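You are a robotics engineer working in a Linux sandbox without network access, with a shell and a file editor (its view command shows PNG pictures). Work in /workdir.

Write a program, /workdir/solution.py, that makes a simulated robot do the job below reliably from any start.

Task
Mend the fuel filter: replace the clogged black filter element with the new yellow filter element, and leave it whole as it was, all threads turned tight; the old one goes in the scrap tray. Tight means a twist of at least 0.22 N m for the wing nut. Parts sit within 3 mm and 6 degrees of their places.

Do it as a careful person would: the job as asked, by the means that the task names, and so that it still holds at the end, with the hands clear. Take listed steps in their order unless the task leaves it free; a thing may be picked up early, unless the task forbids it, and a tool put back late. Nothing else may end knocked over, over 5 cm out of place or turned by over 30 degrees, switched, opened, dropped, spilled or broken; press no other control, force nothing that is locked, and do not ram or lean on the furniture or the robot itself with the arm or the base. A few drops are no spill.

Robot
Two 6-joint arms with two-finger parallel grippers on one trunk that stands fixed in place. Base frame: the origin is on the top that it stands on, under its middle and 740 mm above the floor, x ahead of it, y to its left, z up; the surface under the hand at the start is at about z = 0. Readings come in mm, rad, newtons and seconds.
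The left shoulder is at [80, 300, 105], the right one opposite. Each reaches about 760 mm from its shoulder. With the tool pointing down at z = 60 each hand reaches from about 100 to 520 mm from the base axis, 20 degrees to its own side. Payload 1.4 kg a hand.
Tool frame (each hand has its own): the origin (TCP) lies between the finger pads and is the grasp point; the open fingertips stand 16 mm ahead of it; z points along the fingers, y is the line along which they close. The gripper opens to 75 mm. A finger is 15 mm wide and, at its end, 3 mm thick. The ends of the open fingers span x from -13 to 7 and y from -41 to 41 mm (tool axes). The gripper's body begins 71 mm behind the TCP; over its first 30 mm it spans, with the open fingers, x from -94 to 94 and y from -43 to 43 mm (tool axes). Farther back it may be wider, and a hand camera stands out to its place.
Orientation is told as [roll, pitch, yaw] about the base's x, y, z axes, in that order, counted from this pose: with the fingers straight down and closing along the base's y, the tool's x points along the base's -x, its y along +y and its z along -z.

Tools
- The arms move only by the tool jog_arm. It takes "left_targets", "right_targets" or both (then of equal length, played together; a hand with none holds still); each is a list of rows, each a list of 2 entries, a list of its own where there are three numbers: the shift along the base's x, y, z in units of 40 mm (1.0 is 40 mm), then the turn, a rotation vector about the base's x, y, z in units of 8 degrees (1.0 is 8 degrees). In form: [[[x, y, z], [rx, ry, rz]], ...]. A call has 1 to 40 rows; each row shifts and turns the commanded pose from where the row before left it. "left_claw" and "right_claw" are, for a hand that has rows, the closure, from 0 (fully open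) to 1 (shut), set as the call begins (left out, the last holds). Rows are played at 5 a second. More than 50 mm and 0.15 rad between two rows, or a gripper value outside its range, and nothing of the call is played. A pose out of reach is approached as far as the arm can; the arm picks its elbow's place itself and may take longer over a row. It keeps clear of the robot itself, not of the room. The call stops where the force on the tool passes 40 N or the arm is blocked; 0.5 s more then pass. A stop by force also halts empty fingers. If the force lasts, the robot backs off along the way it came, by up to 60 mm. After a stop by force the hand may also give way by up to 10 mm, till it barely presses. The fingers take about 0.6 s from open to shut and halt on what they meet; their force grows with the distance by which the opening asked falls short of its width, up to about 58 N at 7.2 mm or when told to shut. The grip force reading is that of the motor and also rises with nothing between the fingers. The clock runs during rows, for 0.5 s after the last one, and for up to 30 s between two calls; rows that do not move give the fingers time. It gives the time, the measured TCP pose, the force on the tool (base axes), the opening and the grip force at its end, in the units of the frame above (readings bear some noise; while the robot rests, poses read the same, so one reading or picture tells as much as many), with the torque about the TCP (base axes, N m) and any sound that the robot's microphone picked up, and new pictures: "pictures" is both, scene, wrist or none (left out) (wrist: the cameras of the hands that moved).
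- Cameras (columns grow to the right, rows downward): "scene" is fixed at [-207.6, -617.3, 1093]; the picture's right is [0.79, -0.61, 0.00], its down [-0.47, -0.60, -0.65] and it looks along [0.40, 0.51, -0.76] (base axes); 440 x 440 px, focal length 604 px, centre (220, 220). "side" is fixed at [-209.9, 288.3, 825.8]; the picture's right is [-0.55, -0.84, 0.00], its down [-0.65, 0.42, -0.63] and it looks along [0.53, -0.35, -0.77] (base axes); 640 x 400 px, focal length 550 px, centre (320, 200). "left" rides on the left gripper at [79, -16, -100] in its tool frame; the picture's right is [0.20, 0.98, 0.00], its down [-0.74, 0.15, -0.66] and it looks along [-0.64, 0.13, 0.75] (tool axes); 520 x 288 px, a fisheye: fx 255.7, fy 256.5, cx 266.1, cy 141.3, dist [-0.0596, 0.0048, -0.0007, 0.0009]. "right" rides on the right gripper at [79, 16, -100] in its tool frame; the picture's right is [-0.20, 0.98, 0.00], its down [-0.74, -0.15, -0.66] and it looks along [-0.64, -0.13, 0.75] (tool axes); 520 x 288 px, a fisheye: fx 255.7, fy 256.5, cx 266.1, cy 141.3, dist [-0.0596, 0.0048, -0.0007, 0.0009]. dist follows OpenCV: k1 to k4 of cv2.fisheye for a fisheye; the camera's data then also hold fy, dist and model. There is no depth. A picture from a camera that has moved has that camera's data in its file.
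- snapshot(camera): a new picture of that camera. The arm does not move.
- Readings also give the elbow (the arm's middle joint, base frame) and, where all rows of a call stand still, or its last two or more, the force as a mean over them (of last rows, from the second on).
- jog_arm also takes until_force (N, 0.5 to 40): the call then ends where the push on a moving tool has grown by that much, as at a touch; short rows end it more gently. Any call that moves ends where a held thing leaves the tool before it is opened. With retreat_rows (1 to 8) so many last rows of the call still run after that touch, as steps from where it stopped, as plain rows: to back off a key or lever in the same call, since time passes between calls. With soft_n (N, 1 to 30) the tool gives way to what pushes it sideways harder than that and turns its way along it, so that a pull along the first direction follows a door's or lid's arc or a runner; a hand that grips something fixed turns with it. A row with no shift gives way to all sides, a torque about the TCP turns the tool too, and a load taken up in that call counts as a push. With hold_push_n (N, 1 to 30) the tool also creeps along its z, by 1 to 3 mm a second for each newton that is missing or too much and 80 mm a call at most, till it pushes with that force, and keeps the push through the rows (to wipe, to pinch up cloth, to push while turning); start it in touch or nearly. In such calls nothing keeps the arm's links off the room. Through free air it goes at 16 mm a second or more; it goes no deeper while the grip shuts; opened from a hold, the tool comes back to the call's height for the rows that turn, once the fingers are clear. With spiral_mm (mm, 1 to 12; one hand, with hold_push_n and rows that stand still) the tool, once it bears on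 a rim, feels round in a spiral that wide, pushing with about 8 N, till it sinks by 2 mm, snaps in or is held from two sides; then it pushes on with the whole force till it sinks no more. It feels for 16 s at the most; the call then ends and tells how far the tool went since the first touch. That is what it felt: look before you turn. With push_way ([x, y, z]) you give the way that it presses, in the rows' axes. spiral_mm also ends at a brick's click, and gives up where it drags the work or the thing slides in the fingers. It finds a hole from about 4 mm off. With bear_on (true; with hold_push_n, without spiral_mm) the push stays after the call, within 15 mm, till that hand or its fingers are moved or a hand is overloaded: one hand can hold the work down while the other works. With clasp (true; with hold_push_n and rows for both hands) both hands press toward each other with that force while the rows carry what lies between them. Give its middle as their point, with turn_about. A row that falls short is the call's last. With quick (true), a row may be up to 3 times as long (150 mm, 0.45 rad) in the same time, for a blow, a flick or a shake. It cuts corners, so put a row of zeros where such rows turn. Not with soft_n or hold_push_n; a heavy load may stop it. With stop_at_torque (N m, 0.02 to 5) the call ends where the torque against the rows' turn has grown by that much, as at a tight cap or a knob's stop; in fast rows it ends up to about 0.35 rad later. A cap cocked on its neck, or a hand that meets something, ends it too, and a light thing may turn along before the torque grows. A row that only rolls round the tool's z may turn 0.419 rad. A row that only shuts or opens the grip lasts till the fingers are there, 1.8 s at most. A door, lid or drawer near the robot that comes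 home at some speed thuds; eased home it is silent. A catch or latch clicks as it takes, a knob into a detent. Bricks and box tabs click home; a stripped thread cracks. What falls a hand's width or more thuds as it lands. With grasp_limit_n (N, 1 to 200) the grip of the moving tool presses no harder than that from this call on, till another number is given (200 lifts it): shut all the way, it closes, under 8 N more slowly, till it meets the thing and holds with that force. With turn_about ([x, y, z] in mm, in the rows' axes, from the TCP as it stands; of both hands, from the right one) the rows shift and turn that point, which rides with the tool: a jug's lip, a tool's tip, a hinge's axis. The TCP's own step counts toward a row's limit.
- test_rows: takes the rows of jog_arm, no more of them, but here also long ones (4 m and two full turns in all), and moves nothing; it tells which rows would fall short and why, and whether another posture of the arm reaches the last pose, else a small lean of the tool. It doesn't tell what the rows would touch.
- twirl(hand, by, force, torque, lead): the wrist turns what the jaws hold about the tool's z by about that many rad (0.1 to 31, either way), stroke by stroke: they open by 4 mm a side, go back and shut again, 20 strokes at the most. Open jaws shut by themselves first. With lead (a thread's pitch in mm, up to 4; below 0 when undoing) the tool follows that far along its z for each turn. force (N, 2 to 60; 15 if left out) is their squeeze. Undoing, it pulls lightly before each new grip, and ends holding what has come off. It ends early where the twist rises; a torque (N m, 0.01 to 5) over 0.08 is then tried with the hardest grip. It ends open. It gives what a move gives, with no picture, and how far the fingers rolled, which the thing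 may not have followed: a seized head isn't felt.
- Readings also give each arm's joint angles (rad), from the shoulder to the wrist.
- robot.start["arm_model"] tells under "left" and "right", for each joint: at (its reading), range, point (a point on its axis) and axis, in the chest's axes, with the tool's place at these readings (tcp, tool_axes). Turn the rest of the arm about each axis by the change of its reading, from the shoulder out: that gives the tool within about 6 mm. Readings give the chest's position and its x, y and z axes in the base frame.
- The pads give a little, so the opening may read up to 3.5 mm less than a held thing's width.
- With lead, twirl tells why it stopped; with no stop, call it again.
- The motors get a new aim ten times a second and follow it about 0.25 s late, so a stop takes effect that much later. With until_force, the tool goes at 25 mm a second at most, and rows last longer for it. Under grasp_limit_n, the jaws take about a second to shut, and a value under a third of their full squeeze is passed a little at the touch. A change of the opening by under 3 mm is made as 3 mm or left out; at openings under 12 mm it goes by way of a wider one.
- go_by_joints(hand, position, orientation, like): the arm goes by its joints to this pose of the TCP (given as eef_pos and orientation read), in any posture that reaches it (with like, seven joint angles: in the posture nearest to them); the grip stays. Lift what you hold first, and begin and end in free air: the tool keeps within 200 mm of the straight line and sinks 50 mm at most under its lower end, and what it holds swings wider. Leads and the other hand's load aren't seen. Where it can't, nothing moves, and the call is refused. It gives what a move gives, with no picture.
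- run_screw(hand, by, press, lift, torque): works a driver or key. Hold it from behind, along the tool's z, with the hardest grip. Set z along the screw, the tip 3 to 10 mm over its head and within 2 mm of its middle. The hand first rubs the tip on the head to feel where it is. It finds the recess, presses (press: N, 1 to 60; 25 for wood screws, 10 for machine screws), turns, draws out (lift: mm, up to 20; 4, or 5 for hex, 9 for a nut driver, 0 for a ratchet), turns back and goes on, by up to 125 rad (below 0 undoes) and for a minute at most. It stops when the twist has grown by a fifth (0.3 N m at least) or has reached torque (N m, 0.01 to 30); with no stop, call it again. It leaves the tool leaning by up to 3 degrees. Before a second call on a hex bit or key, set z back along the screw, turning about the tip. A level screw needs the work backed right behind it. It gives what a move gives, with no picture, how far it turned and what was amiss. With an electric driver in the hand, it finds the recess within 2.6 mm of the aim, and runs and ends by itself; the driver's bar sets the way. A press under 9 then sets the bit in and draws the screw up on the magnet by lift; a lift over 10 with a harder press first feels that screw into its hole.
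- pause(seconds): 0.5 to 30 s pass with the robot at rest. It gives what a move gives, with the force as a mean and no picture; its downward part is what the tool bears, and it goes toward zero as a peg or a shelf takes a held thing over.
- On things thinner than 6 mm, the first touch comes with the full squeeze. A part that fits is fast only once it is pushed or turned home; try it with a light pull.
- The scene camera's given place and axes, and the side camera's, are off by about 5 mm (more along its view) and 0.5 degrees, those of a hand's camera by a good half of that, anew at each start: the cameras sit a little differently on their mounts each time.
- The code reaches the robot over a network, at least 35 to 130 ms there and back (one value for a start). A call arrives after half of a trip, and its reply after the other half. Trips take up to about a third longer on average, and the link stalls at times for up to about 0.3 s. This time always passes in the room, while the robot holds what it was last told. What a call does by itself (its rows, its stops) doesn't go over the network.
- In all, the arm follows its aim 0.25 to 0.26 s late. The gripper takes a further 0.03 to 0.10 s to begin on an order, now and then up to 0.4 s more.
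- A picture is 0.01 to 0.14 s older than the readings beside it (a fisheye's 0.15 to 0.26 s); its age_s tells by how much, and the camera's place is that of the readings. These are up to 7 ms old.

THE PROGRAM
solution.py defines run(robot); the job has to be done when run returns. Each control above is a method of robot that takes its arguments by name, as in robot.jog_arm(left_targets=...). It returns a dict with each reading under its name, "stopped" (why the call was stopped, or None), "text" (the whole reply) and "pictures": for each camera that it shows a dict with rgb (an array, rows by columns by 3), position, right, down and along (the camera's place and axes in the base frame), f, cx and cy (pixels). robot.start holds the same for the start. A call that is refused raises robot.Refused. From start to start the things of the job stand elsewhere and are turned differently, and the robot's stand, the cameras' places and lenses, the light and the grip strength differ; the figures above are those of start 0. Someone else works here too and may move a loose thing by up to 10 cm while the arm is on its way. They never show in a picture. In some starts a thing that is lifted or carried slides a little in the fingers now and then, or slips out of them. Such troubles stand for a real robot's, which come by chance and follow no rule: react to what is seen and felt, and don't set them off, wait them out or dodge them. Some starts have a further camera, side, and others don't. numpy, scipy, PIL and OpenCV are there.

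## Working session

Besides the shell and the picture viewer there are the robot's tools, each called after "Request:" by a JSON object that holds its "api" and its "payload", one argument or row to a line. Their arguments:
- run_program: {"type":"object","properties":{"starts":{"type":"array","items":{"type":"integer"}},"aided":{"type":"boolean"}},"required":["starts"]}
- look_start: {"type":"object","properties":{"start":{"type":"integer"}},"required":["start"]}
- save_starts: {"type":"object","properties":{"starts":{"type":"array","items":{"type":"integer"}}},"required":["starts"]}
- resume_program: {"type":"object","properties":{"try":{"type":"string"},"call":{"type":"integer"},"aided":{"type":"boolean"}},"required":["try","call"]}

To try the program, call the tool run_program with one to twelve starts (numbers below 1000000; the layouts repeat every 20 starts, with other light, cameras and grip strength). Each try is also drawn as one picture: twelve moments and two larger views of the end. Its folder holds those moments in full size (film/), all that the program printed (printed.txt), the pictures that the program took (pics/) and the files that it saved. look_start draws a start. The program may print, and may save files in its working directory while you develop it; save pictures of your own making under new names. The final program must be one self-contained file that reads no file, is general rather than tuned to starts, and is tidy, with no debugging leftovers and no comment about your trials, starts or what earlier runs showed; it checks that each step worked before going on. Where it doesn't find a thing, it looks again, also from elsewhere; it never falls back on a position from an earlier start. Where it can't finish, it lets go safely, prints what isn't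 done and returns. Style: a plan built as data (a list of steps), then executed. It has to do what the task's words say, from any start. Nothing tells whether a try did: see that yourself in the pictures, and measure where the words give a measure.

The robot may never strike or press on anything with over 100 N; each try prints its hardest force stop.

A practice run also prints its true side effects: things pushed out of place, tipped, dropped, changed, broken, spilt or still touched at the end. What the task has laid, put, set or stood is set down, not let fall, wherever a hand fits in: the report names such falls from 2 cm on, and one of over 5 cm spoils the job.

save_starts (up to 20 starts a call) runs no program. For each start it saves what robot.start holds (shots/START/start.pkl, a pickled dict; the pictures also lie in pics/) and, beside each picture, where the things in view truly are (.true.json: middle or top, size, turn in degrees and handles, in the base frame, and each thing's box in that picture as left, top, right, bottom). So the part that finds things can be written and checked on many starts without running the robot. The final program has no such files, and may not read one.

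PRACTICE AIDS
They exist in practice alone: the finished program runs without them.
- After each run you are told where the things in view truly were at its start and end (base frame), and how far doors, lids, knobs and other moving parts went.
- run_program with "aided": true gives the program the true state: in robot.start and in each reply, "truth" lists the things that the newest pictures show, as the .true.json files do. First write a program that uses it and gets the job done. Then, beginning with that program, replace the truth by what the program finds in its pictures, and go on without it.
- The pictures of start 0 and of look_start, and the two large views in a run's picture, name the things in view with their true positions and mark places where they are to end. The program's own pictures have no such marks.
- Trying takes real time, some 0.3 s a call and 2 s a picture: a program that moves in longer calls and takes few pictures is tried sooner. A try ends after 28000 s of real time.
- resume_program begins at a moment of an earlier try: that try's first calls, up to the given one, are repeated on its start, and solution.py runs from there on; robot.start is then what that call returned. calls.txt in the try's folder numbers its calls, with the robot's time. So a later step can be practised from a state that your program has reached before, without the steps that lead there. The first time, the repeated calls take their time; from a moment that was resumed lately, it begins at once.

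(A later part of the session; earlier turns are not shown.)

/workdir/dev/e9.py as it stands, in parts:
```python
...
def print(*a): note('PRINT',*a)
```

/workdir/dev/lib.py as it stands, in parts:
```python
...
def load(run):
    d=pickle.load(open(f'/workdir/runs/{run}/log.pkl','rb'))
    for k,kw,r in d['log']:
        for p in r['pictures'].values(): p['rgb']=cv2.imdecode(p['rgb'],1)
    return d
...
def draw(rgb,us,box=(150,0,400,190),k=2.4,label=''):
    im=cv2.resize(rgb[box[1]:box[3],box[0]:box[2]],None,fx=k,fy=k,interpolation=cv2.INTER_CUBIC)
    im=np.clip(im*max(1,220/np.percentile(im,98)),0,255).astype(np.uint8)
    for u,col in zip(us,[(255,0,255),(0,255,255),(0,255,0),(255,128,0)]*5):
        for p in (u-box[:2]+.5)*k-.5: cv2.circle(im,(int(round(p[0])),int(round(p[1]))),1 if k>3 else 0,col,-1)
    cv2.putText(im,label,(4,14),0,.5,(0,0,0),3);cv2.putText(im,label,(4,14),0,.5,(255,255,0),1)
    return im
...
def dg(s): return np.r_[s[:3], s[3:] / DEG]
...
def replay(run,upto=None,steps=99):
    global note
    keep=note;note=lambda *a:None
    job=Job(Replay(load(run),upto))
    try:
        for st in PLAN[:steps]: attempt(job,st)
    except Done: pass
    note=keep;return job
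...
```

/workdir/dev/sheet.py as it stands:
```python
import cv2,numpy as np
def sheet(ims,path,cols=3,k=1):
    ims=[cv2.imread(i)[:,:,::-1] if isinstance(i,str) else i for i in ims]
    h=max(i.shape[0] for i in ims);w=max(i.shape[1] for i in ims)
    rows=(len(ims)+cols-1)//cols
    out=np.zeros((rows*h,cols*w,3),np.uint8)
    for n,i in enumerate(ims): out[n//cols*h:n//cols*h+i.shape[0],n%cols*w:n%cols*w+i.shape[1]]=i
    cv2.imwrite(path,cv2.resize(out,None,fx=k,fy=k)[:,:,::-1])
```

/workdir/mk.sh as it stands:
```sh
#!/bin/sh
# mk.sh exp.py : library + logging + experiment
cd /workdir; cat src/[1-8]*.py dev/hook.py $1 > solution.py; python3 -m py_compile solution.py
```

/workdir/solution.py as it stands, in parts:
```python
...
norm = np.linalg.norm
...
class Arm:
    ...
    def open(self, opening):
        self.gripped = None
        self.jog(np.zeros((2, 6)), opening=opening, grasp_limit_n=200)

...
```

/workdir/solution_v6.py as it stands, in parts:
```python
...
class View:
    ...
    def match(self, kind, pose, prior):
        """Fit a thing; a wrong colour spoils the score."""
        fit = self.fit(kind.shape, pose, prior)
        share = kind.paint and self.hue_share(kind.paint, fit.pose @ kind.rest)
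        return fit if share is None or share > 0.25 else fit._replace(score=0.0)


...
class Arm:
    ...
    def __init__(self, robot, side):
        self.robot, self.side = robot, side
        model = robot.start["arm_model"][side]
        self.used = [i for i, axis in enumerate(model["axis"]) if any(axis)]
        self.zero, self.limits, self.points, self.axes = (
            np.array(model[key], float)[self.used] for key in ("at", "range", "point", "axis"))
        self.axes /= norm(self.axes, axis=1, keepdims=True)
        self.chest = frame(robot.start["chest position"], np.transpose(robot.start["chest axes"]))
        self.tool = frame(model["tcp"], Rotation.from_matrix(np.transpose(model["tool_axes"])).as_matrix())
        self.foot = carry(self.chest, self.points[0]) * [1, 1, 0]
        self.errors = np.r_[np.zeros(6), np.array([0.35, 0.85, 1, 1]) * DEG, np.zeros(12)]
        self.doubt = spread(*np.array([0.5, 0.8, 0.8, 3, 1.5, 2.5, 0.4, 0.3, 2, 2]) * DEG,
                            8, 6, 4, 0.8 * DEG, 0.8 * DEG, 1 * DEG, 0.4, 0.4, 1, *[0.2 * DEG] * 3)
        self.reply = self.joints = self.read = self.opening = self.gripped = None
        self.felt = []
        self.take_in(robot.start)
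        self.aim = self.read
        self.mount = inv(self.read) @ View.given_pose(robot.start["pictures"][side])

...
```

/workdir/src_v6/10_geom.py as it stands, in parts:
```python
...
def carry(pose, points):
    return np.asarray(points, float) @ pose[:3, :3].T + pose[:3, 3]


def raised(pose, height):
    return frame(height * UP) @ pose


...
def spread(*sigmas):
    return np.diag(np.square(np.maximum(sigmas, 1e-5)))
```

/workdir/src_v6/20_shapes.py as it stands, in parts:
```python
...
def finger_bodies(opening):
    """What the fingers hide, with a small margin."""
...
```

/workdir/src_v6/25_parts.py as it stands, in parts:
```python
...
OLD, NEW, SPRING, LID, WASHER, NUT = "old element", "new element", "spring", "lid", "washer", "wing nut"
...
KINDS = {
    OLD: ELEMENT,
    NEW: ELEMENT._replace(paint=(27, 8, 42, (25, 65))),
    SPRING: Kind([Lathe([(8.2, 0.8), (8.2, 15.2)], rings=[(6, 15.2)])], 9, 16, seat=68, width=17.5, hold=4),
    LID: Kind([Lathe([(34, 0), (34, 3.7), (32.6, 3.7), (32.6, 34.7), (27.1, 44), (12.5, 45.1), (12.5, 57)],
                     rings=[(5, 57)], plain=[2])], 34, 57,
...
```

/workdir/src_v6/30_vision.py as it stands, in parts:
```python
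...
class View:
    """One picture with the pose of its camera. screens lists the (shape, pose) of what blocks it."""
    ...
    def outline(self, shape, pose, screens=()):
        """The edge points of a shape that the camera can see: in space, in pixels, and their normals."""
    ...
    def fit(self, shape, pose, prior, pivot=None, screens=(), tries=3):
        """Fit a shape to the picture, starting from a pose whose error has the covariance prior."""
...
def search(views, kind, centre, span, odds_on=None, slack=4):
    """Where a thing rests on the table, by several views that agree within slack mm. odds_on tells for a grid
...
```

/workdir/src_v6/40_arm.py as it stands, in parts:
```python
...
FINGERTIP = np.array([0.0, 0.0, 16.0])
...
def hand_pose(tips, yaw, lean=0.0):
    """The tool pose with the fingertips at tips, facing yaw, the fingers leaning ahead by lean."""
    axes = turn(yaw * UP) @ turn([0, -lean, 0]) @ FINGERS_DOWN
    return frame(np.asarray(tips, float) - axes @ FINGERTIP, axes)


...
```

View /tmp/s.png

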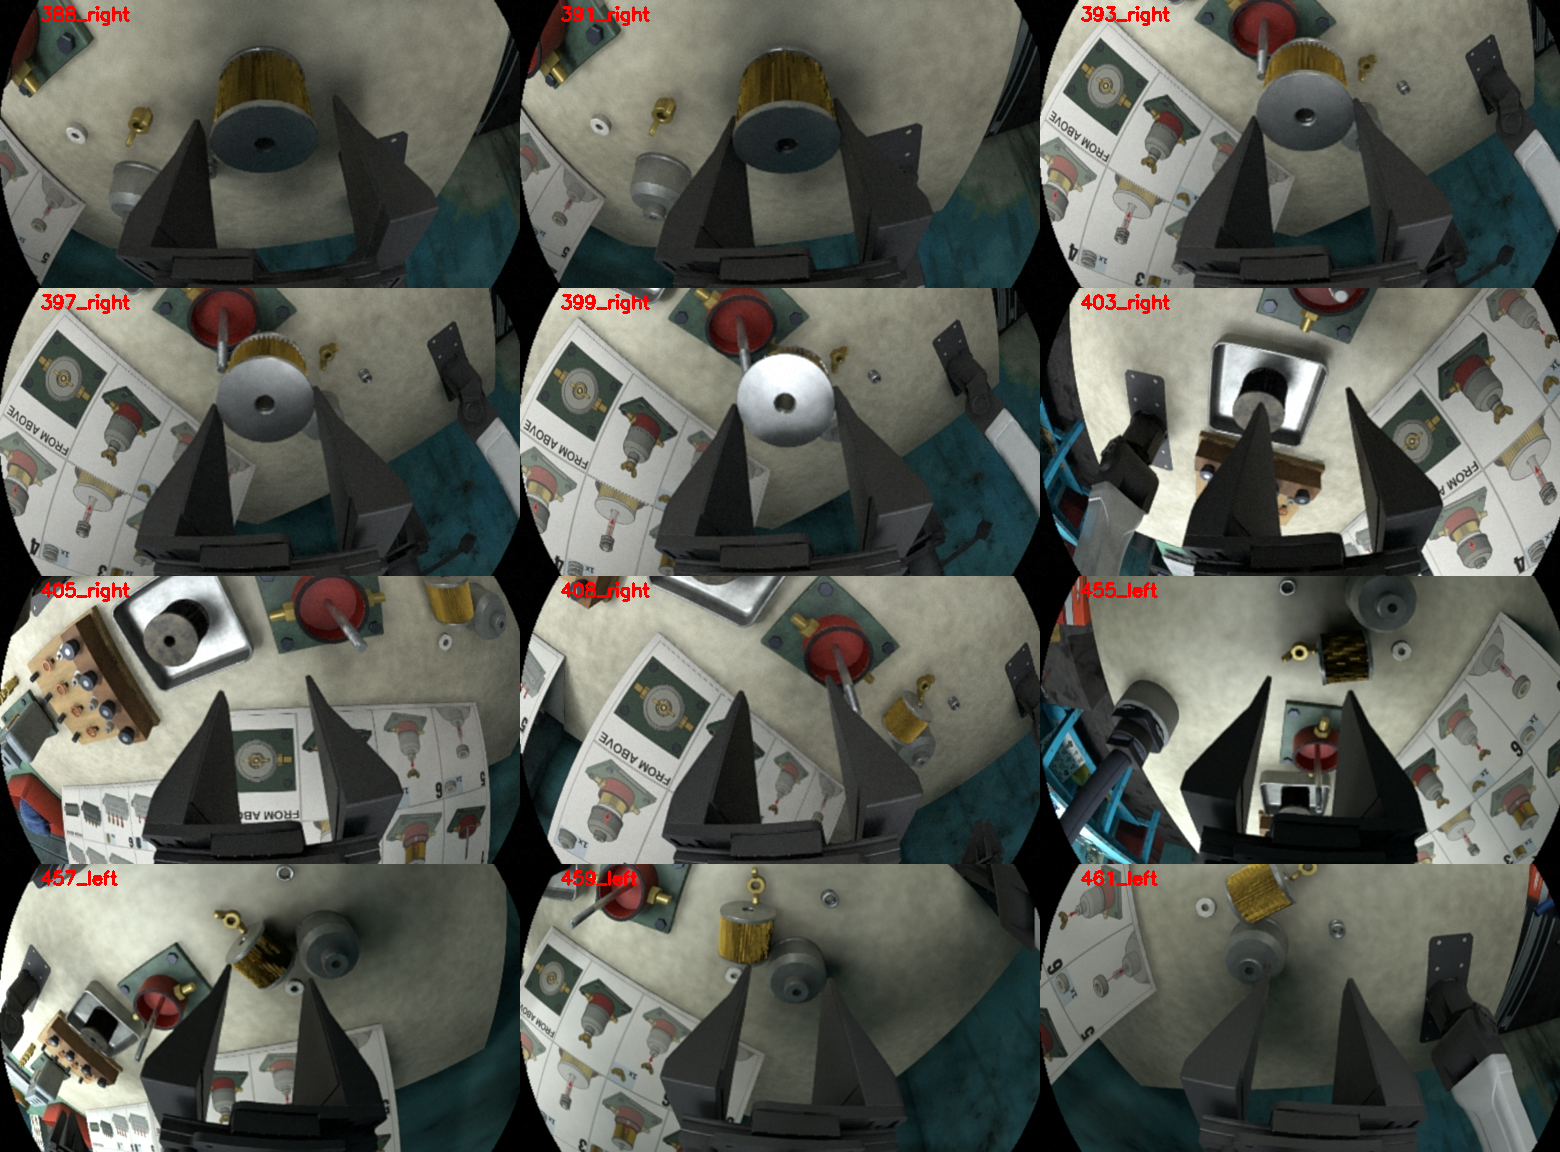

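```bash
cd /workdir && cat > dev/endsheet.py <<'E'
import json,glob,sys,numpy as np,cv2
run=sys.argv[1]; studs=eval(sys.argv[2])
rows=[]
for s,st in studs.items():
    fs=sorted((f for f in glob.glob(f'runs/{run}_start{s}/pics/*.json') if 'left' in f or 'right' in f),key=lambda f:int(f.split('/')[-1].split('_')[0]))
    visits=[];cur=[]
    for f in fs:
        j=json.load(open(f));p=np.array(j['position']);a=np.array(j['along'])
        tip=p+a*135
        if np.linalg.norm(tip[:2]-st)<45: cur.append(f)
        elif cur: visits.append(cur);cur=[]
    if cur: visits.append(cur)
    ims=[cv2.imread(visits[k][-1].replace('.json','.png'))[40:288,150:390] for k in (-4,-1)]
    im=np.hstack(ims);cv2.putText(im,str(s),(4,20),0,0.7,(0,0,255),2);rows.append(im)
while len(rows)%3: rows.append(rows[0]*0)
cv2.imwrite('/tmp/sheet.png',np.vstack([np.hstack(rows[i:i+3]) for i in range(0,len(rows),3)]))
E
python dev/endsheet.py 037 "{131:(290,-50),132:(276,-72),134:(248,-84),135:(258,-14),136:(222,33),137:(243,-22),138:(267,12),139:(246,48),140:(248,41),141:(295,26),142:(248,-26)}"; ./mk.sh; grep -c '#D$' solution.py
```

```text
26
```

View /tmp/sheet.png

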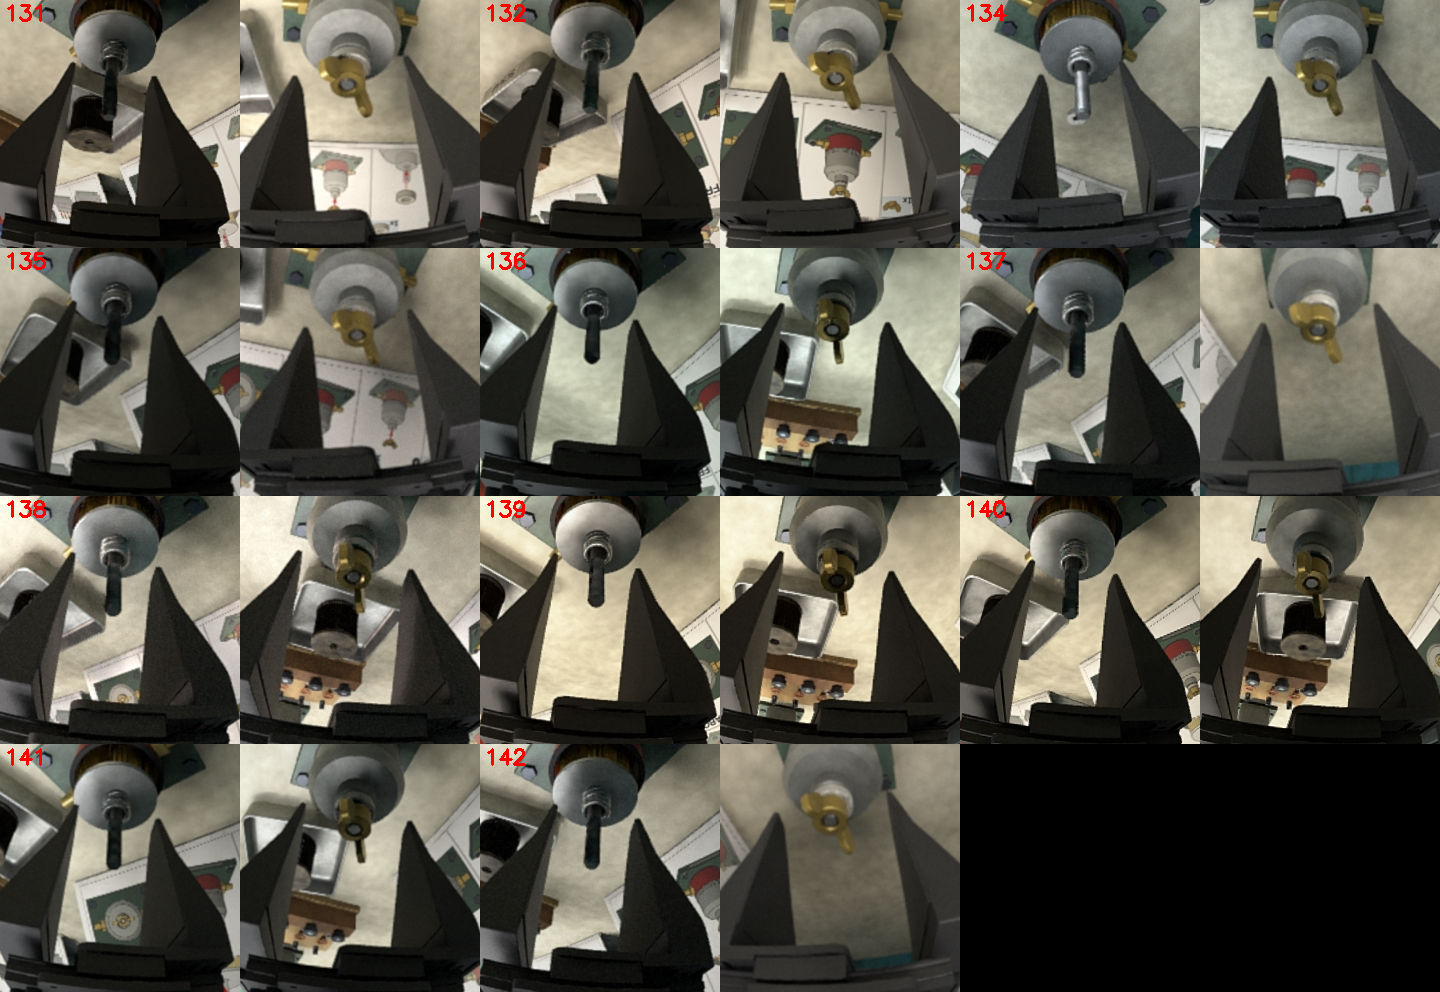

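Request:
{"api": "run_program", "payload": {
  "starts": [131,133],
  "aided": true
}}

```text
start 131: the program ran to its end; ended at 1360 s after 723 calls; force stops 0; side effects: none; picture: runs/038_start131/film.png
truly, at the start (base frame, mm): yellow filter element middle [284.0, 160.0, 25.0], turned -119.0 degrees; filter lid middle [290.0, -50.0, 73.0], turned -88.0 degrees; nylon sealing washer middle [290.0, -50.0, 105.0], turned -88.0 degrees; wing nut middle [290.0, -50.0, 120.0], turned -88.0 degrees; scrap top [382.0, -183.0, 4.0], turned -76.0 degrees; pump barrel middle [376.0, -315.0, 36.0], turned -88.0 degrees; pump barrel middle [331.0, -316.0, 36.0], turned -88.0 degrees; delivery valve middle [377.0, -371.0, 23.0], turned -88.0 degrees; pump barrel middle [286.0, -317.0, 36.0], turned -88.0 degrees; delivery valve middle [332.0, -372.0, 23.0], turned -88.0 degrees; parts board middle [310.0, -395.0, 22.0], turned -88.0 degrees; copper washer middle [379.0, -423.0, 21.0], turned -88.0 degrees; scrap tray middle [382.0, -183.0, 15.0], turned -76.0 degrees; delivery valve middle [287.0, -373.0, 23.0], turned -88.0 degrees; copper washer middle [334.0, -424.0, 21.0], turned -88.0 degrees; pump barrel middle [241.0, -319.0, 36.0], turned -88.0 degrees
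truly, at the end (base frame, mm): filter lid middle [291.0, -50.0, 73.0], turned -72.0 degrees; nylon sealing washer middle [290.0, -49.0, 105.0], turned -94.0 degrees; wing nut middle [290.0, -50.0, 120.0], turned 47.0 degrees; clogged black filter element middle [378.0, -181.0, 29.0], turned -116.0 degrees; scrap top [382.0, -183.0, 4.0], turned -76.0 degrees; pump barrel middle [286.0, -317.0, 36.0], turned -88.0 degrees; pump barrel middle [241.0, -319.0, 36.0], turned -88.0 degrees; pump barrel middle [331.0, -316.0, 36.0], turned -88.0 degrees; delivery valve middle [287.0, -373.0, 23.0], turned -88.0 degrees; delivery valve middle [242.0, -375.0, 23.0], turned -88.0 degrees; delivery valve middle [332.0, -372.0, 23.0], turned -88.0 degrees; parts board middle [310.0, -395.0, 22.0], turned -88.0 degrees; pump barrel middle [376.0, -315.0, 36.0], turned -88.0 degrees; copper washer middle [289.0, -425.0, 21.0], turned -88.0 degrees; copper washer middle [244.0, -426.0, 21.0], turned -88.0 degrees; copper washer middle [334.0, -424.0, 21.0], turned -88.0 degrees
Done: the filter has its new element, the wing nut is tight, the old element is in the scrap tray.

start 133: the program ran to its end; ended at 1303 s after 667 calls; force stops 0; side effects: none; picture: runs/038_start133/film.png
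truly, at the start (base frame, mm): yellow filter element middle [129.0, 107.0, 25.0], turned 172.0 degrees; filter lid middle [253.0, -38.0, 73.0], turned -94.0 degrees; nylon sealing washer middle [253.0, -38.0, 105.0], turned -94.0 degrees; wing nut middle [253.0, -38.0, 120.0], turned -94.0 degrees; scrap top [227.0, -181.0, 4.0], turned -88.0 degrees; pump barrel middle [312.0, -309.0, 36.0], turned -94.0 degrees; pump barrel middle [267.0, -306.0, 36.0], turned -94.0 degrees; pump barrel middle [222.0, -303.0, 36.0], turned -94.0 degrees; delivery valve middle [308.0, -365.0, 23.0], turned -94.0 degrees; delivery valve middle [263.0, -362.0, 23.0], turned -94.0 degrees; parts board middle [239.0, -382.0, 22.0], turned -94.0 degrees; delivery valve middle [218.0, -359.0, 23.0], turned -94.0 degrees; pump barrel middle [177.0, -300.0, 36.0], turned -94.0 degrees; copper washer middle [305.0, -417.0, 21.0], turned -94.0 degrees; copper washer middle [260.0, -414.0, 21.0], turned -94.0 degrees; delivery valve middle [174.0, -356.0, 23.0], turned -94.0 degrees
truly, at the end (base frame, mm): yellow filter element middle [253.0, -39.0, 43.0], turned 148.0 degrees; filter lid middle [253.0, -37.0, 73.0], turned -94.0 degrees; nylon sealing washer middle [253.0, -38.0, 105.0], turned -96.0 degrees; wing nut middle [253.0, -38.0, 120.0], turned -124.0 degrees; clogged black filter element middle [227.0, -179.0, 29.0], turned -112.0 degrees; scrap top [227.0, -181.0, 4.0], turned -88.0 degrees; pump barrel middle [267.0, -306.0, 36.0], turned -94.0 degrees; pump barrel middle [312.0, -309.0, 36.0], turned -94.0 degrees; pump barrel middle [222.0, -303.0, 36.0], turned -94.0 degrees; delivery valve middle [263.0, -362.0, 23.0], turned -94.0 degrees; delivery valve middle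 [308.0, -365.0, 23.0], turned -94.0 degrees; delivery valve middle [218.0, -359.0, 23.0], turned -94.0 degrees; parts board middle [239.0, -382.0, 22.0], turned -94.0 degrees; copper washer middle [260.0, -414.0, 21.0], turned -94.0 degrees; pump barrel middle [177.0, -300.0, 36.0], turned -94.0 degrees; copper washer middle [305.0, -417.0, 21.0], turned -94.0 degrees
Done: the filter has its new element, the wing nut is tight, the old element is in the scrap tray.
```

```bash
cd /workdir && cp solution_v6.py solution.py && ls runs/037_start131/pics | grep png | sed -n 28,100p | tr '\n' ' '; cat runs/037_start133/pics/393_right.json; grep -n '#D$' src/*.py | cut -c1-220; cat dev/lib.py; cat dev/ov.py
```

```text
089_right.png 101_right.png 112_right.png 123_right.png 132_right.png 141_right.png 152_right.png 162_right.png 173_right.png 183_right.png 194_right.png 197_right.png 210_right.png 215_right.png 218_left.png 229_left.png 231_left.png 242_left.png 245_left.png 249_left.png 263_left.png 268_left.png 304_left.png 318_left.png 322_left.png 334_left.png 339_left.png 371_left.png 390_left.png 422_left.png 439_left.png 443_left.png 457_left.png 461_left.png 464_right.png 484_right.png 486_right.png 497_right.png 502_right.png 507_left.png 517_left.png 520_left.png 523_left.png 526_left.png 528_left.png 552_left.png 578_left.png 587_left.png 590_left.png 592_left.png 596_left.png 598_left.png 613_left.png 681_left.png 692_left.png 695_left.png 697_left.png 706_left.png 708_left.png 710_left.png 723_left.png 759_left.png 768_left.png 771_left.png 774_left.png 778_left.png 780_left.png 790_left.png 798_right.png 809_right.png 812_right.png 814_right.png 818_right.png {"position": [186.3, -106.0, 269.8], "right": [-0.7063, 0.7005, 0.1026], "down": [0.5298, 0.427, 0.7328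], "along": [0.4695, 0.5719, -0.6727], "f": 255.7, "cx": 266.1, "cy": 141.3, "fy": 256.5, "dist": [-0.0596, 0.0048, -0.0007, 0.0009], "model": "fisheye", "age_s": 0.241}src/30_vision.py:236:        weights.any() and note('   cand %.0f' % (kind.tilt / DEG), guess[:2, 3], '%.2f' % weights.sum(), np.sort([f.score for f in fits])[-8:])  #D
src/40_arm.py:194:                note('   HELD UP %.1f %.1f' % (at_first, self.lag), self.pose[:3, 3])  #D
src/40_arm.py:197:        note('   lowered %.0f %.1f %.1f' % (depth, at_first, self.lag - at_first))  #D
src/40_arm.py:218:        note('   settled', miss)  #D
src/40_arm.py:257:        note('   fingers', self.side, (inv(given) @ self.mount)[:3, 3], '%.2f' % most)  #D
src/40_arm.py:268:        view.last_fit = fit  #D
src/40_arm.py:295:            note('   order', first, '%.3f' % score)  #D
src/40_arm.py:316:        note('   height %.1f' % rise)  #D
src/60_job.py:54:            note('   self', dg(view.last_fit.step), '%.2f' % view.last_fit.score, view.last_fit.count)  #D
src/60_job.py:90:        note('   grasp', dg(axes.T @ near.step), '%.2f' % near.score, dg(axes.T @ far.step), '%.2f %.1f' % (far.score, apart), off(self, self.held, fit.pose))  #D
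src/60_job.py:103:        note('   sight', name, dg(fit.step), '%.2f' % fit.score, fit.count, 'z %.2f yaw %.0f' % (fit.pose[2, 3], yaw_of(fit.pose) / DEG), off(self, name, fit.pose @ kind.rest))  #D
src/60_job.py:126:        note('  locate', name, round(kind.tilt / DEG), pose is not None and off(self, name, pose @ kind.rest))  #D
src/60_job.py:288:        note('  hold', hold.arm.side, round(hold.lean, 2), np.round(hold.twists, 1))  #D
src/60_job.py:335:        note('  grip', name, arm.opening, arm.reading('grasp_force'))  #D
src/60_job.py:435:            note('   down %.2f %.2f' % (before, self.lowest), self.arm.reading('mean force'), (self.arm.read - self.arm.aim)[:3, 3])  #D
src/60_job.py:472:                note('  spot', spot, round(hold.lean, 2), hold.twists)  #D
src/60_job.py:486:            note('  clutter %.3f' % clutter)  #D
src/60_job.py:508:            note('  miss', miss)  #D
src/60_job.py:521:            note('  first %.2f' % (self.lowest - entry), ahead)  #D
src/60_job.py:524:                note('  enter %.2f' % (self.lowest - entry), size, arm.reading('contact_force'), (arm.read - arm.aim)[:3, 3])  #D
src/60_job.py:583:        note('  stroke %.0f of %.0f' % (turned / DEG, turns[-1] / DEG), arm.reading('wrist_torque'), dg(step_between(arm.aim, arm.read)), arm.opening)  #D
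src/60_job.py:591:        note('  pull %.2f' % (self.arm.pose[2, 3] - before))  #D
src/60_job.py:605:            note('   twist', arm.reading('wrist_torque'), '%.1f' % (yaw_of(arm.pose) / DEG), arm.opening)  #D
src/60_job.py:682:        note('  filter', centre, yaw_of(self.bench.base) / DEG, tr('filter lid'), self.cameras)  #D
src/70_plan.py:32:            note('TROUBLE', trouble)  #D
src/70_plan.py:40:        note('STEP', step.words)  #D
import glob,pickle,sys,os
exec(''.join(open(f).read() for f in sorted(glob.glob('/workdir/src/[1-8]*.py'))))
sys.path.insert(0,'/workdir/dev')
from sheet import sheet
np.set_printoptions(precision=2,suppress=True,linewidth=200)
def load(run):
    d=pickle.load(open(f'/workdir/runs/{run}/log.pkl','rb'))
    for k,kw,r in d['log']:
        for p in r['pictures'].values(): p['rgb']=cv2.imdecode(p['rgb'],1)
    return d
def pic(d,call,fish=True):
    if call is None: return d['start']['pictures']['scene']
    return [p for p in d['log'][call][2]['pictures'].values() if ('dist' in p)==fish][0]
def draw(rgb,us,box=(150,0,400,190),k=2.4,label=''):
    im=cv2.resize(rgb[box[1]:box[3],box[0]:box[2]],None,fx=k,fy=k,interpolation=cv2.INTER_CUBIC)
    im=np.clip(im*max(1,220/np.percentile(im,98)),0,255).astype(np.uint8)
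    for u,col in zip(us,[(255,0,255),(0,255,255),(0,255,0),(255,128,0)]*5):
        for p in (u-box[:2]+.5)*k-.5: cv2.circle(im,(int(round(p[0])),int(round(p[1]))),1 if k>3 else 0,col,-1)
    cv2.putText(im,label,(4,14),0,.5,(0,0,0),3);cv2.putText(im,label,(4,14),0,.5,(255,255,0),1)
    return im
def over(d,call,fits=True,**kw):
    best={}
    for f in d['fits']:
        if f['call']==call and f['score']>=best.get(f['name'],{'score':-1})['score']: best[f['name']]=f
    p=list(d['log'][call][2]['pictures'].values())[0]
    return draw(p['rgb'],[f['px'] for f in best.values()] if fits else [],label=f'{call+1} '+' '.join('%s %.2f'%(k,f['score']) for k,f in best.items()),**kw)
def calls(d): return [i for i,(k,kw,r) in enumerate(d['log']) if r['pictures']]
def dg(s): return np.r_[s[:3], s[3:] / DEG]
def note(*a): print(*a)
def off(*a): return ''
def tr(*a): return ''
class Done(Exception): pass
class Replay:
    """feeds a log's replies back, so that the program's state at a call can be examined"""
    class Refused(Exception): pass
    def __init__(s,d,upto=None): s.start=d['start'];s.log=[l for l in d['log'][:upto] if l[0]!='test_rows'];s.i=0
    def __getattr__(s,k):
        def call(**kw):
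            if k=='test_rows': return {'text':''}
            if s.i>=len(s.log): raise Done
            assert s.log[s.i][0]==k,(s.i,k);s.i+=1;return {'text':'',**s.log[s.i-1][2]}
        return call
def replay(run,upto=None,steps=99):
    global note
    keep=note;note=lambda *a:None
    job=Job(Replay(load(run),upto))
    try:
        for st in PLAN[:steps]: attempt(job,st)
    except Done: pass
    note=keep;return job
def views_of(d,a,b):
    vs={}
    for f in d['fits']:
        c=f['call']
        if c is not None and a<=c<b:
            side,p=list(d['log'][c][2]['pictures'].items())[0]
            vs[c]=(p,f['cam'],[(finger_bodies(d['log'][c][2][side+'_gripper_width']),f['hand'])] if f['fish'] else [])
    return [View(*v) for v in vs.values()]
def crop(v,p,half=20,k=5,us=()):
    u=v.pixels(np.array(p,float)).round().astype(int)
    im=cv2.copyMakeBorder(v.lens['rgb'],60,60,60,60,0);u=np.clip(u,-30,np.array(v.rgb.shape[1::-1])+30)+60
    return draw(im,[x+60 for x in us],box=(u[0]-half,u[1]-half,u[0]+half,u[1]+half),k=k)
class Fake:
    class Refused(Exception): pass
    def __init__(s,start): s.start=start;s.n=0
    def test_rows(s,**kw): s.n+=1;return {}
def state(run):
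    st=pickle.load(open(f'/tmp/st_{run}.pkl','rb'));job=Job(Fake(st['start']));b=job.bench
    b.base,b.at,b.busy=st['base'],st['at'],st['busy']
    for a,v in zip(job.arms,st['arms']): a.errors,a.joints,a.read,a.aim,a.opening=v
    job.ready=[a for s in st['ready'] for a in job.arms if a.side==s];job.arm=job.ready[0]
    job.views=[View(l,p,[(finger_bodies(55),h)]) for l,p,h in st['views']]
    return job
def states(): return sorted(f[8:-4] for f in glob.glob('/tmp/st_*.pkl'))
# ov.py run name k box call...   (calls as in out.txt); draws the last two fits of that name
exec(open('/workdir/dev/lib.py').read())
d=load(sys.argv[1]);k=float(sys.argv[2]);box=eval(sys.argv[3]);ims=[]
for c in sys.argv[4:]:
    c=int(c)-1;fs=[f for f in d['fits'] if f['call']==c and f['name']!='base']
    if len(fs)>2: fs=[max(fs,key=lambda f:f['score'])]
    p=list(d['log'][c][2]['pictures'].values())[0]
    rgb=(255*(p['rgb']/255.)**.6).astype(np.uint8)
    ims.append(draw(rgb,[f['px'] for f in fs],box=box,k=k,label=f'{c+1} '+' '.join('%.2f'%f['score'] for f in fs)))
w=ims[0].shape[1];sheet(ims,'/tmp/a.png',min(len(ims),max(1,1700//w)),1)
```

```bash
cd /workdir && python - <<'E'
import cv2,numpy as np,json
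d='runs/037_start131/pics/'
fs=[218,229,231,242,245,249,263,268,304,318,322,334,339,371,390,422,439,443,457,461]
ims=[]
for f in fs:
    im=cv2.imread(d+'%03d_left.png'%f)[0:200,130:400];im=cv2.resize(im,None,fx=1.25,fy=1.25);im=(255*(im/255.)**.7).astype(np.uint8)
    j=json.load(open(d+'%03d_left.json'%f))
    cv2.putText(im,'%d %s'%(f,np.round(j['position']).astype(int)),(4,16),0,0.5,(0,0,255),2);ims.append(im)
cv2.imwrite('/tmp/s.png',np.vstack([np.hstack(ims[i:i+5]) for i in range(0,20,5)]))
E
```

```text
(no output)
```

View /tmp/s.png

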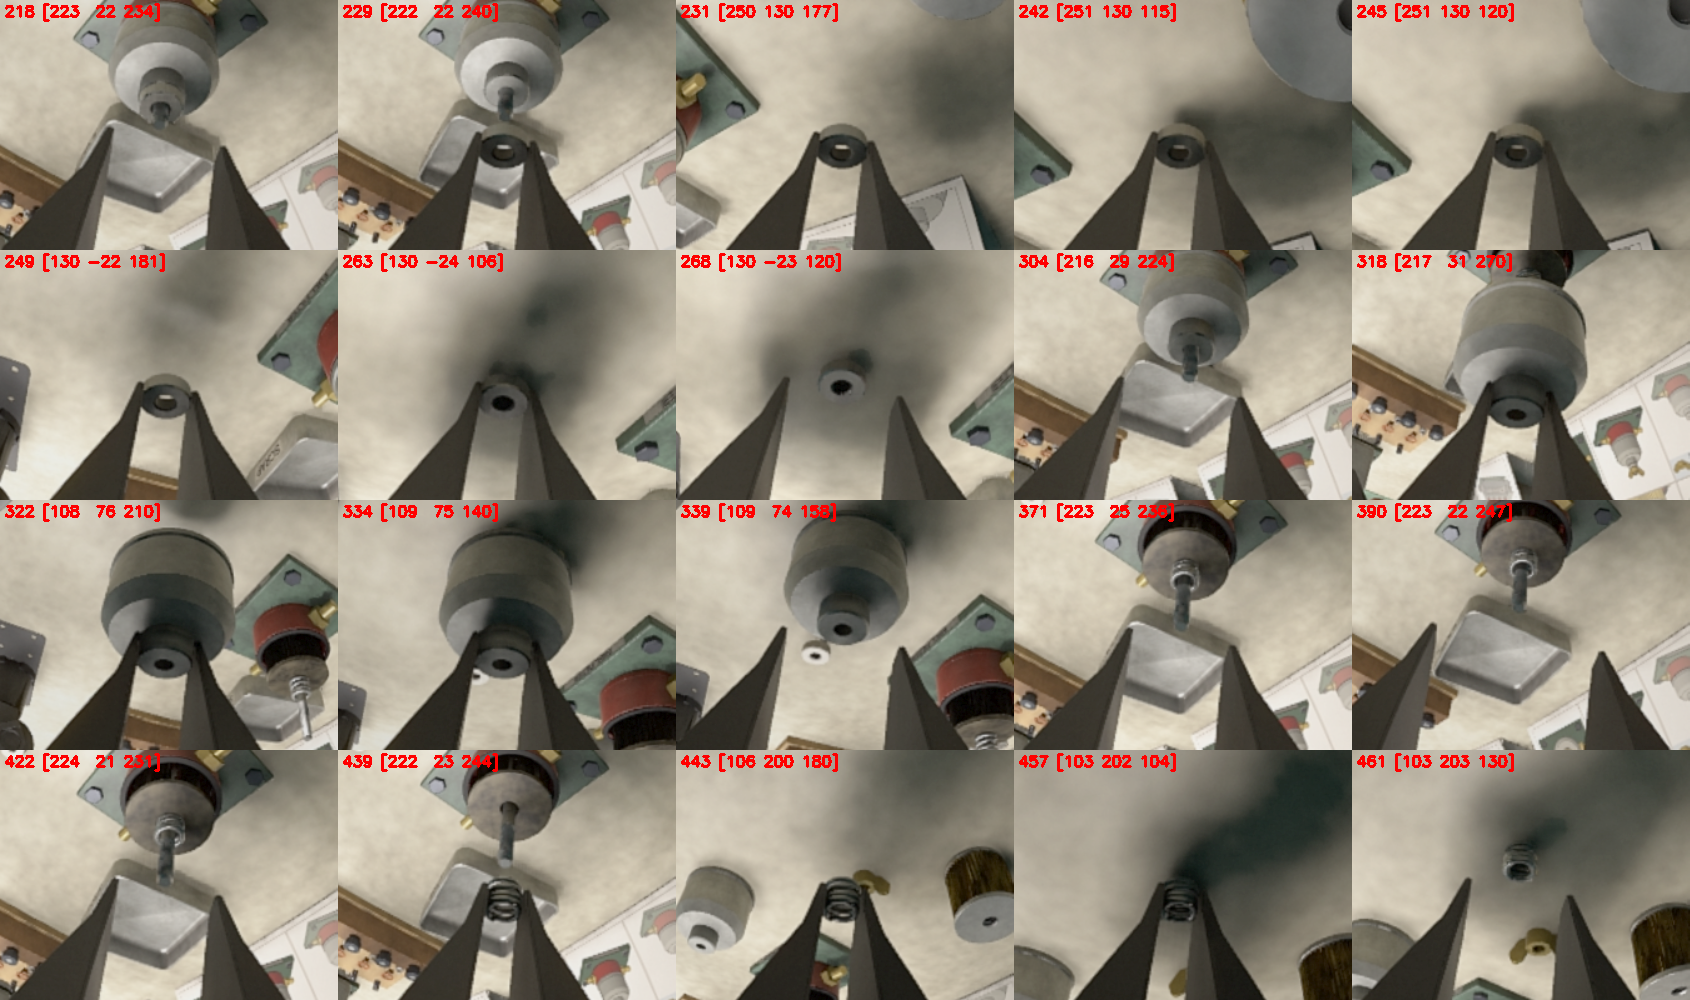

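```bash
cd /workdir && cat > solution.py <<'E'
def run(robot):
    s = robot.start
    print({k: s[k] for k in ("clock", "right_eef_pos", "right_orientation", "right_contact_force", "right_gripper_width", "right_grasp_force")})
    r = robot.snapshot(camera="right")
    print([(t["centre"], t.get("tilt")) for t in r["truth"] if "yellow" in t["name"]])
E
grep -h "grasp \[" runs/0[23]*/out.txt | python -c "
import sys,re
n=0;L=[]
for l in sys.stdin:
    m=re.findall(r'\[([^\]]*)\] ([\d.]+)',l)
    if len(m)<2: continue
    n+=1
    a,b=[list(map(float,x[0].split())) for x in m[:2]]
    if len(b)==6 and float(m[1][1])>float(m[0][1])+0.08 and abs(b[2])>2: L.append((round(b[2],1),round(b[4]),m[0][1],m[1][1]))
print(n,sorted(L))
"
```

```text
2471 [(-14.9, -1, '0.23', '0.50'), (-12.9, -2, '0.18', '0.58'), (-11.3, -1, '0.14', '0.57'), (-10.2, 0, '0.26', '0.65'), (-7.1, 0, '0.25', '0.46'), (-6.5, -1, '0.27', '0.52'), (-6.5, 0, '0.24', '0.46'), (-5.4, 0, '0.27', '0.47'), (-4.8, -1, '0.34', '0.56'), (-4.2, 0, '0.27', '0.37'), (-4.0, 0, '0.42', '0.55'), (-3.8, 0, '0.46', '0.56'), (-3.7, 0, '0.34', '0.47'), (-3.6, 1, '0.30', '0.44'), (-2.9, 0, '0.40', '0.54'), (-2.8, 0, '0.42', '0.55'), (-2.2, 1, '0.35', '0.44'), (-2.2, 1, '0.56', '0.66'), (-2.0, -1, '0.40', '0.50'), (2.0, 2, '0.37', '0.46')]
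```

Request:
{"api": "resume_program", "payload": {
  "try": "037_start133",
  "call": 349,
  "aided": true
}}

```text
start 133: the program ran to its end; ended at 673 s after 1 calls; force stops 0; side effects: ff new is still touched; picture: runs/039_start133/film.png
truly, at the start (base frame, mm): yellow filter element middle [129.0, 107.0, 25.0], turned 172.0 degrees; filter lid middle [253.0, -38.0, 73.0], turned -94.0 degrees; nylon sealing washer middle [253.0, -38.0, 105.0], turned -94.0 degrees; wing nut middle [253.0, -38.0, 120.0], turned -94.0 degrees; scrap top [227.0, -181.0, 4.0], turned -88.0 degrees; pump barrel middle [312.0, -309.0, 36.0], turned -94.0 degrees; pump barrel middle [267.0, -306.0, 36.0], turned -94.0 degrees; pump barrel middle [222.0, -303.0, 36.0], turned -94.0 degrees; delivery valve middle [308.0, -365.0, 23.0], turned -94.0 degrees; delivery valve middle [263.0, -362.0, 23.0], turned -94.0 degrees; parts board middle [239.0, -382.0, 22.0], turned -94.0 degrees; delivery valve middle [218.0, -359.0, 23.0], turned -94.0 degrees; pump barrel middle [177.0, -300.0, 36.0], turned -94.0 degrees; copper washer middle [305.0, -417.0, 21.0], turned -94.0 degrees; copper washer middle [260.0, -414.0, 21.0], turned -94.0 degrees; delivery valve middle [174.0, -356.0, 23.0], turned -94.0 degrees
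truly, at the end (base frame, mm): yellow filter element middle [234.0, -18.0, 141.0], turned 147.0 degrees; element spring middle [205.0, 170.0, 8.0], turned -74.0 degrees; filter lid middle [294.0, 171.0, 29.0], turned -62.0 degrees; nylon sealing washer middle [300.0, 80.0, 4.0], turned -77.0 degrees; wing nut middle [222.0, 97.0, 10.0], turned -158.0 degrees; clogged black filter element middle [228.0, -181.0, 29.0], turned -112.0 degrees; scrap top [227.0, -181.0, 4.0], turned -88.0 degrees; scrap tray middle [227.0, -181.0, 15.0], turned -88.0 degrees; fuel filter leaflet middle [498.0, -33.0, 133.0], turned -106.0 degrees; pump barrel middle [222.0, -303.0, 36.0], turned -94.0 degrees; pump barrel middle [177.0, -300.0, 36.0], turned -94.0 degrees; pump barrel middle [267.0, -306.0, 36.0], turned -94.0 degrees; pump barrel middle [312.0, -309.0, 36.0], turned -94.0 degrees; delivery valve middle [218.0, -359.0, 23.0], turned -94.0 degrees; delivery valve middle [174.0, -356.0, 23.0], turned -94.0 degrees; delivery valve middle [263.0, -362.0, 23.0], turned -94.0 degrees
{'clock': 672.9, 'right_eef_pos': [244.6, -35.7, 179.5], 'right_orientation': [0.078, -0.131, 0.983], 'right_contact_force': [-0.9, 3.5, 0.8], 'right_gripper_width': 53.0, 'right_grasp_force': 27.0}
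[([234.0, -18.0, 141.0], 9)]
```

```bash
cd /workdir && cp solution_v6.py solution.py && grep -n "STEP\|hold" runs/038_start133/out.txt | head -30; cat > dev/t22.py <<'E'
exec(open('/workdir/dev/lib.py').read())
import json,re
d=load('038_start133')
n=[int(re.match(r'\[(\d+)',l)[1]) for l in open('runs/038_start133/out.txt') if 'grip new' in l][0]
print(n)
job=replay('038_start133',n+3)
print(job.held, job.grasp, job.arm.side, job.bench.at.keys())
st=dict(base=job.bench.base,at=job.bench.at,busy=job.bench.busy,cameras=job.cameras,grasp=job.grasp,
  arms=[(a.errors,a.doubt,a.mount) for a in job.arms],ready=[a.side for a in job.ready],model=d['start']['arm_model'])
pickle.dump(st,open('dev/st133.pkl','wb'))
E
python dev/t22.py; cat dev/mkstates.py; ls /tmp/st_* | wc -l
```

```text
1:[0] STEP find the filter
5:[2] STEP take the hands' bearings from the filter
30:[39] STEP find the scrap tray
36:[41] STEP find the new element
39:[43] STEP see where the table is bare
40:[43] STEP unscrew the wing nut
110:[150] STEP lay the wing nut aside
123:[173] STEP lay the washer aside
125:[173]   hold left 0.1 [0 0]
144:[210] STEP lay the lid aside
146:[210]   hold left 0.25 [0 0]
161:[243] STEP lay the spring aside
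163:[249]   hold left 0.1 [0.  0.4]
178:[286] STEP put the old element in the scrap tray
179:[287]   hold right 0.2 [0 0]
193:[328] STEP put the new element on the stud
194:[333]   hold right 0.2 [0 0]
224:[382] STEP put the spring on the stud
225:[386]   hold left 0.1 [0.4 0. ]
250:[430] STEP put the lid on the stud
251:[430]   hold left 0.25 [0 0]
276:[470] STEP put the washer on the stud
277:[470]   hold left 0.1 [0 0]
302:[509] STEP put the wing nut on the stud
303:[509]   hold right 0.1 [-0.4  0. ]
336:[553] STEP turn the wing nut tight
407:[666] STEP take the hands away
347
new element [[-0.98 -0.   -0.17  3.83]
 [-0.    1.   -0.   -0.23]
 [ 0.17  0.   -0.98 47.27]
 [ 0.    0.    0.    1.  ]] right dict_keys(['scrap tray', 'wing nut', 'washer', 'lid', 'spring', 'old element'])
exec(open('dev/lib.py').read())
import copy
S={}
for run in sys.argv[1:]:
    try:
        job=replay(run,None,5)
    except AssertionError as e:
        print(run,'diverged',e);continue
    b=job.bench
    st=dict(base=b.base,at=b.at,busy=b.busy,arms=[(a.errors,a.joints,a.read,a.aim,a.opening) for a in job.arms],ready=[a.side for a in job.ready],start=job.robot.start,views=[(v.lens,v.pose,v.screens[0][1]) for v in job.views])
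    pickle.dump(st,open(f'/tmp/st_{run}.pkl','wb'));print(run,b.stud.round())
18
```

```bash
cd /workdir && grep "grasp \[" runs/0[23]*/out.txt | python -c "
import sys,re
for l in sys.stdin:
    m=re.search(r'err \[([^\]]*)\]',l)
    if m and '(old)' not in l and abs(float(m[1].split()[2]))>5: print(l[5:].strip()[:230])
" | head -40; cat > dev/t23.py <<'E'
exec(open('/workdir/dev/lib.py').read())
import json
st=pickle.load(open('dev/st133.pkl','rb'));mount=st['arms'][1][2];g=st['grasp'];ims=[]
for n in (391,393,397,399):
    p=json.load(open(f'runs/037_start133/pics/{n}_right.json'));p['rgb']=cv2.imread(f'runs/037_start133/pics/{n}_right.png')[...,::-1].copy()
    hand=hand_pose((0,0,0),0,0.18);v=View(p,hand@mount,[(finger_bodies(53),hand)]);kind=KINDS[NEW];fs=[]
    for dz,s in ((0,(0.9, 0.5, 0.5, 0.005, 0.02, 0.1)),(0,(1.2, 0.5, 4, 0.005, kind.height / 700, 0.1)),(14,(1.2, 0.5, 4, 0.005, kind.height / 700, 0.1))):
        f=v.fit(kind.shape,raised(hand@g,-dz),spread(*s),carry(hand,FINGERTIP));print(n,dz,dg(f.step),round(f.score,2));fs.append(f)
    ims.append(draw(p['rgb'],[v.outline(kind.shape,f.pose)[1] for f in fs[1:]],k=1.7))
sheet(ims,'/tmp/a.png',4,1)
E
python dev/t23.py
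```

```text
032_start117/out.txt:[344]    grasp [ 0.06 -0.05 -0.06  0.16 -0.17  0.16] 0.59 [ 0.08 -0.05 -0.08  0.16 -0.18  0.2 ] 0.59 0.0 err [-0.7 -0.4 -6.9] tilt 0/1
032_start117/out.txt:[358]    grasp [-0.01 -0.11  0.19  0.18 -0.24  0.43] 0.51 [-0.08 -0.1   0.32  0.18 -0.28  0.51] 0.51 0.1 err [-3.  -1.  -6.6] tilt 1/0
391 0 [-0.67 -0.17  0.38 -0.   -0.24 -0.76] 0.44
391 0 [-0.82 -0.22  0.54  0.01 -0.24 -0.85] 0.44
391 14 [-2.11  0.15 14.32 -0.18 -2.78 -3.59] 0.43
393 0 [-2.58  0.05 -0.43  0.12  0.44 -0.29] 0.19
393 0 [-2.27  0.17 -5.39  0.09 -2.27  2.25] 0.24
393 14 [-2.38  0.21 -3.68  0.08 -7.36  4.7 ] 0.58
397 0 [-1.37 -0.68 -0.11  0.13 -0.81 -1.95] 0.21
397 0 [-1.16 -0.84  0.14  0.04 -1.49 -2.7 ] 0.25
397 14 [-1.2  -0.28 -6.46 -0.06 -2.75 -2.45] 0.22
399 0 [-0.6  -0.65  0.    0.07 -0.99 -1.9 ] 0.15
399 0 [ 0.87 -0.07  6.96 -0.03  2.57  0.35] 0.18
399 14 [ -0.16  -0.17 -10.38  -0.08  -5.31  -3.94] 0.26
```

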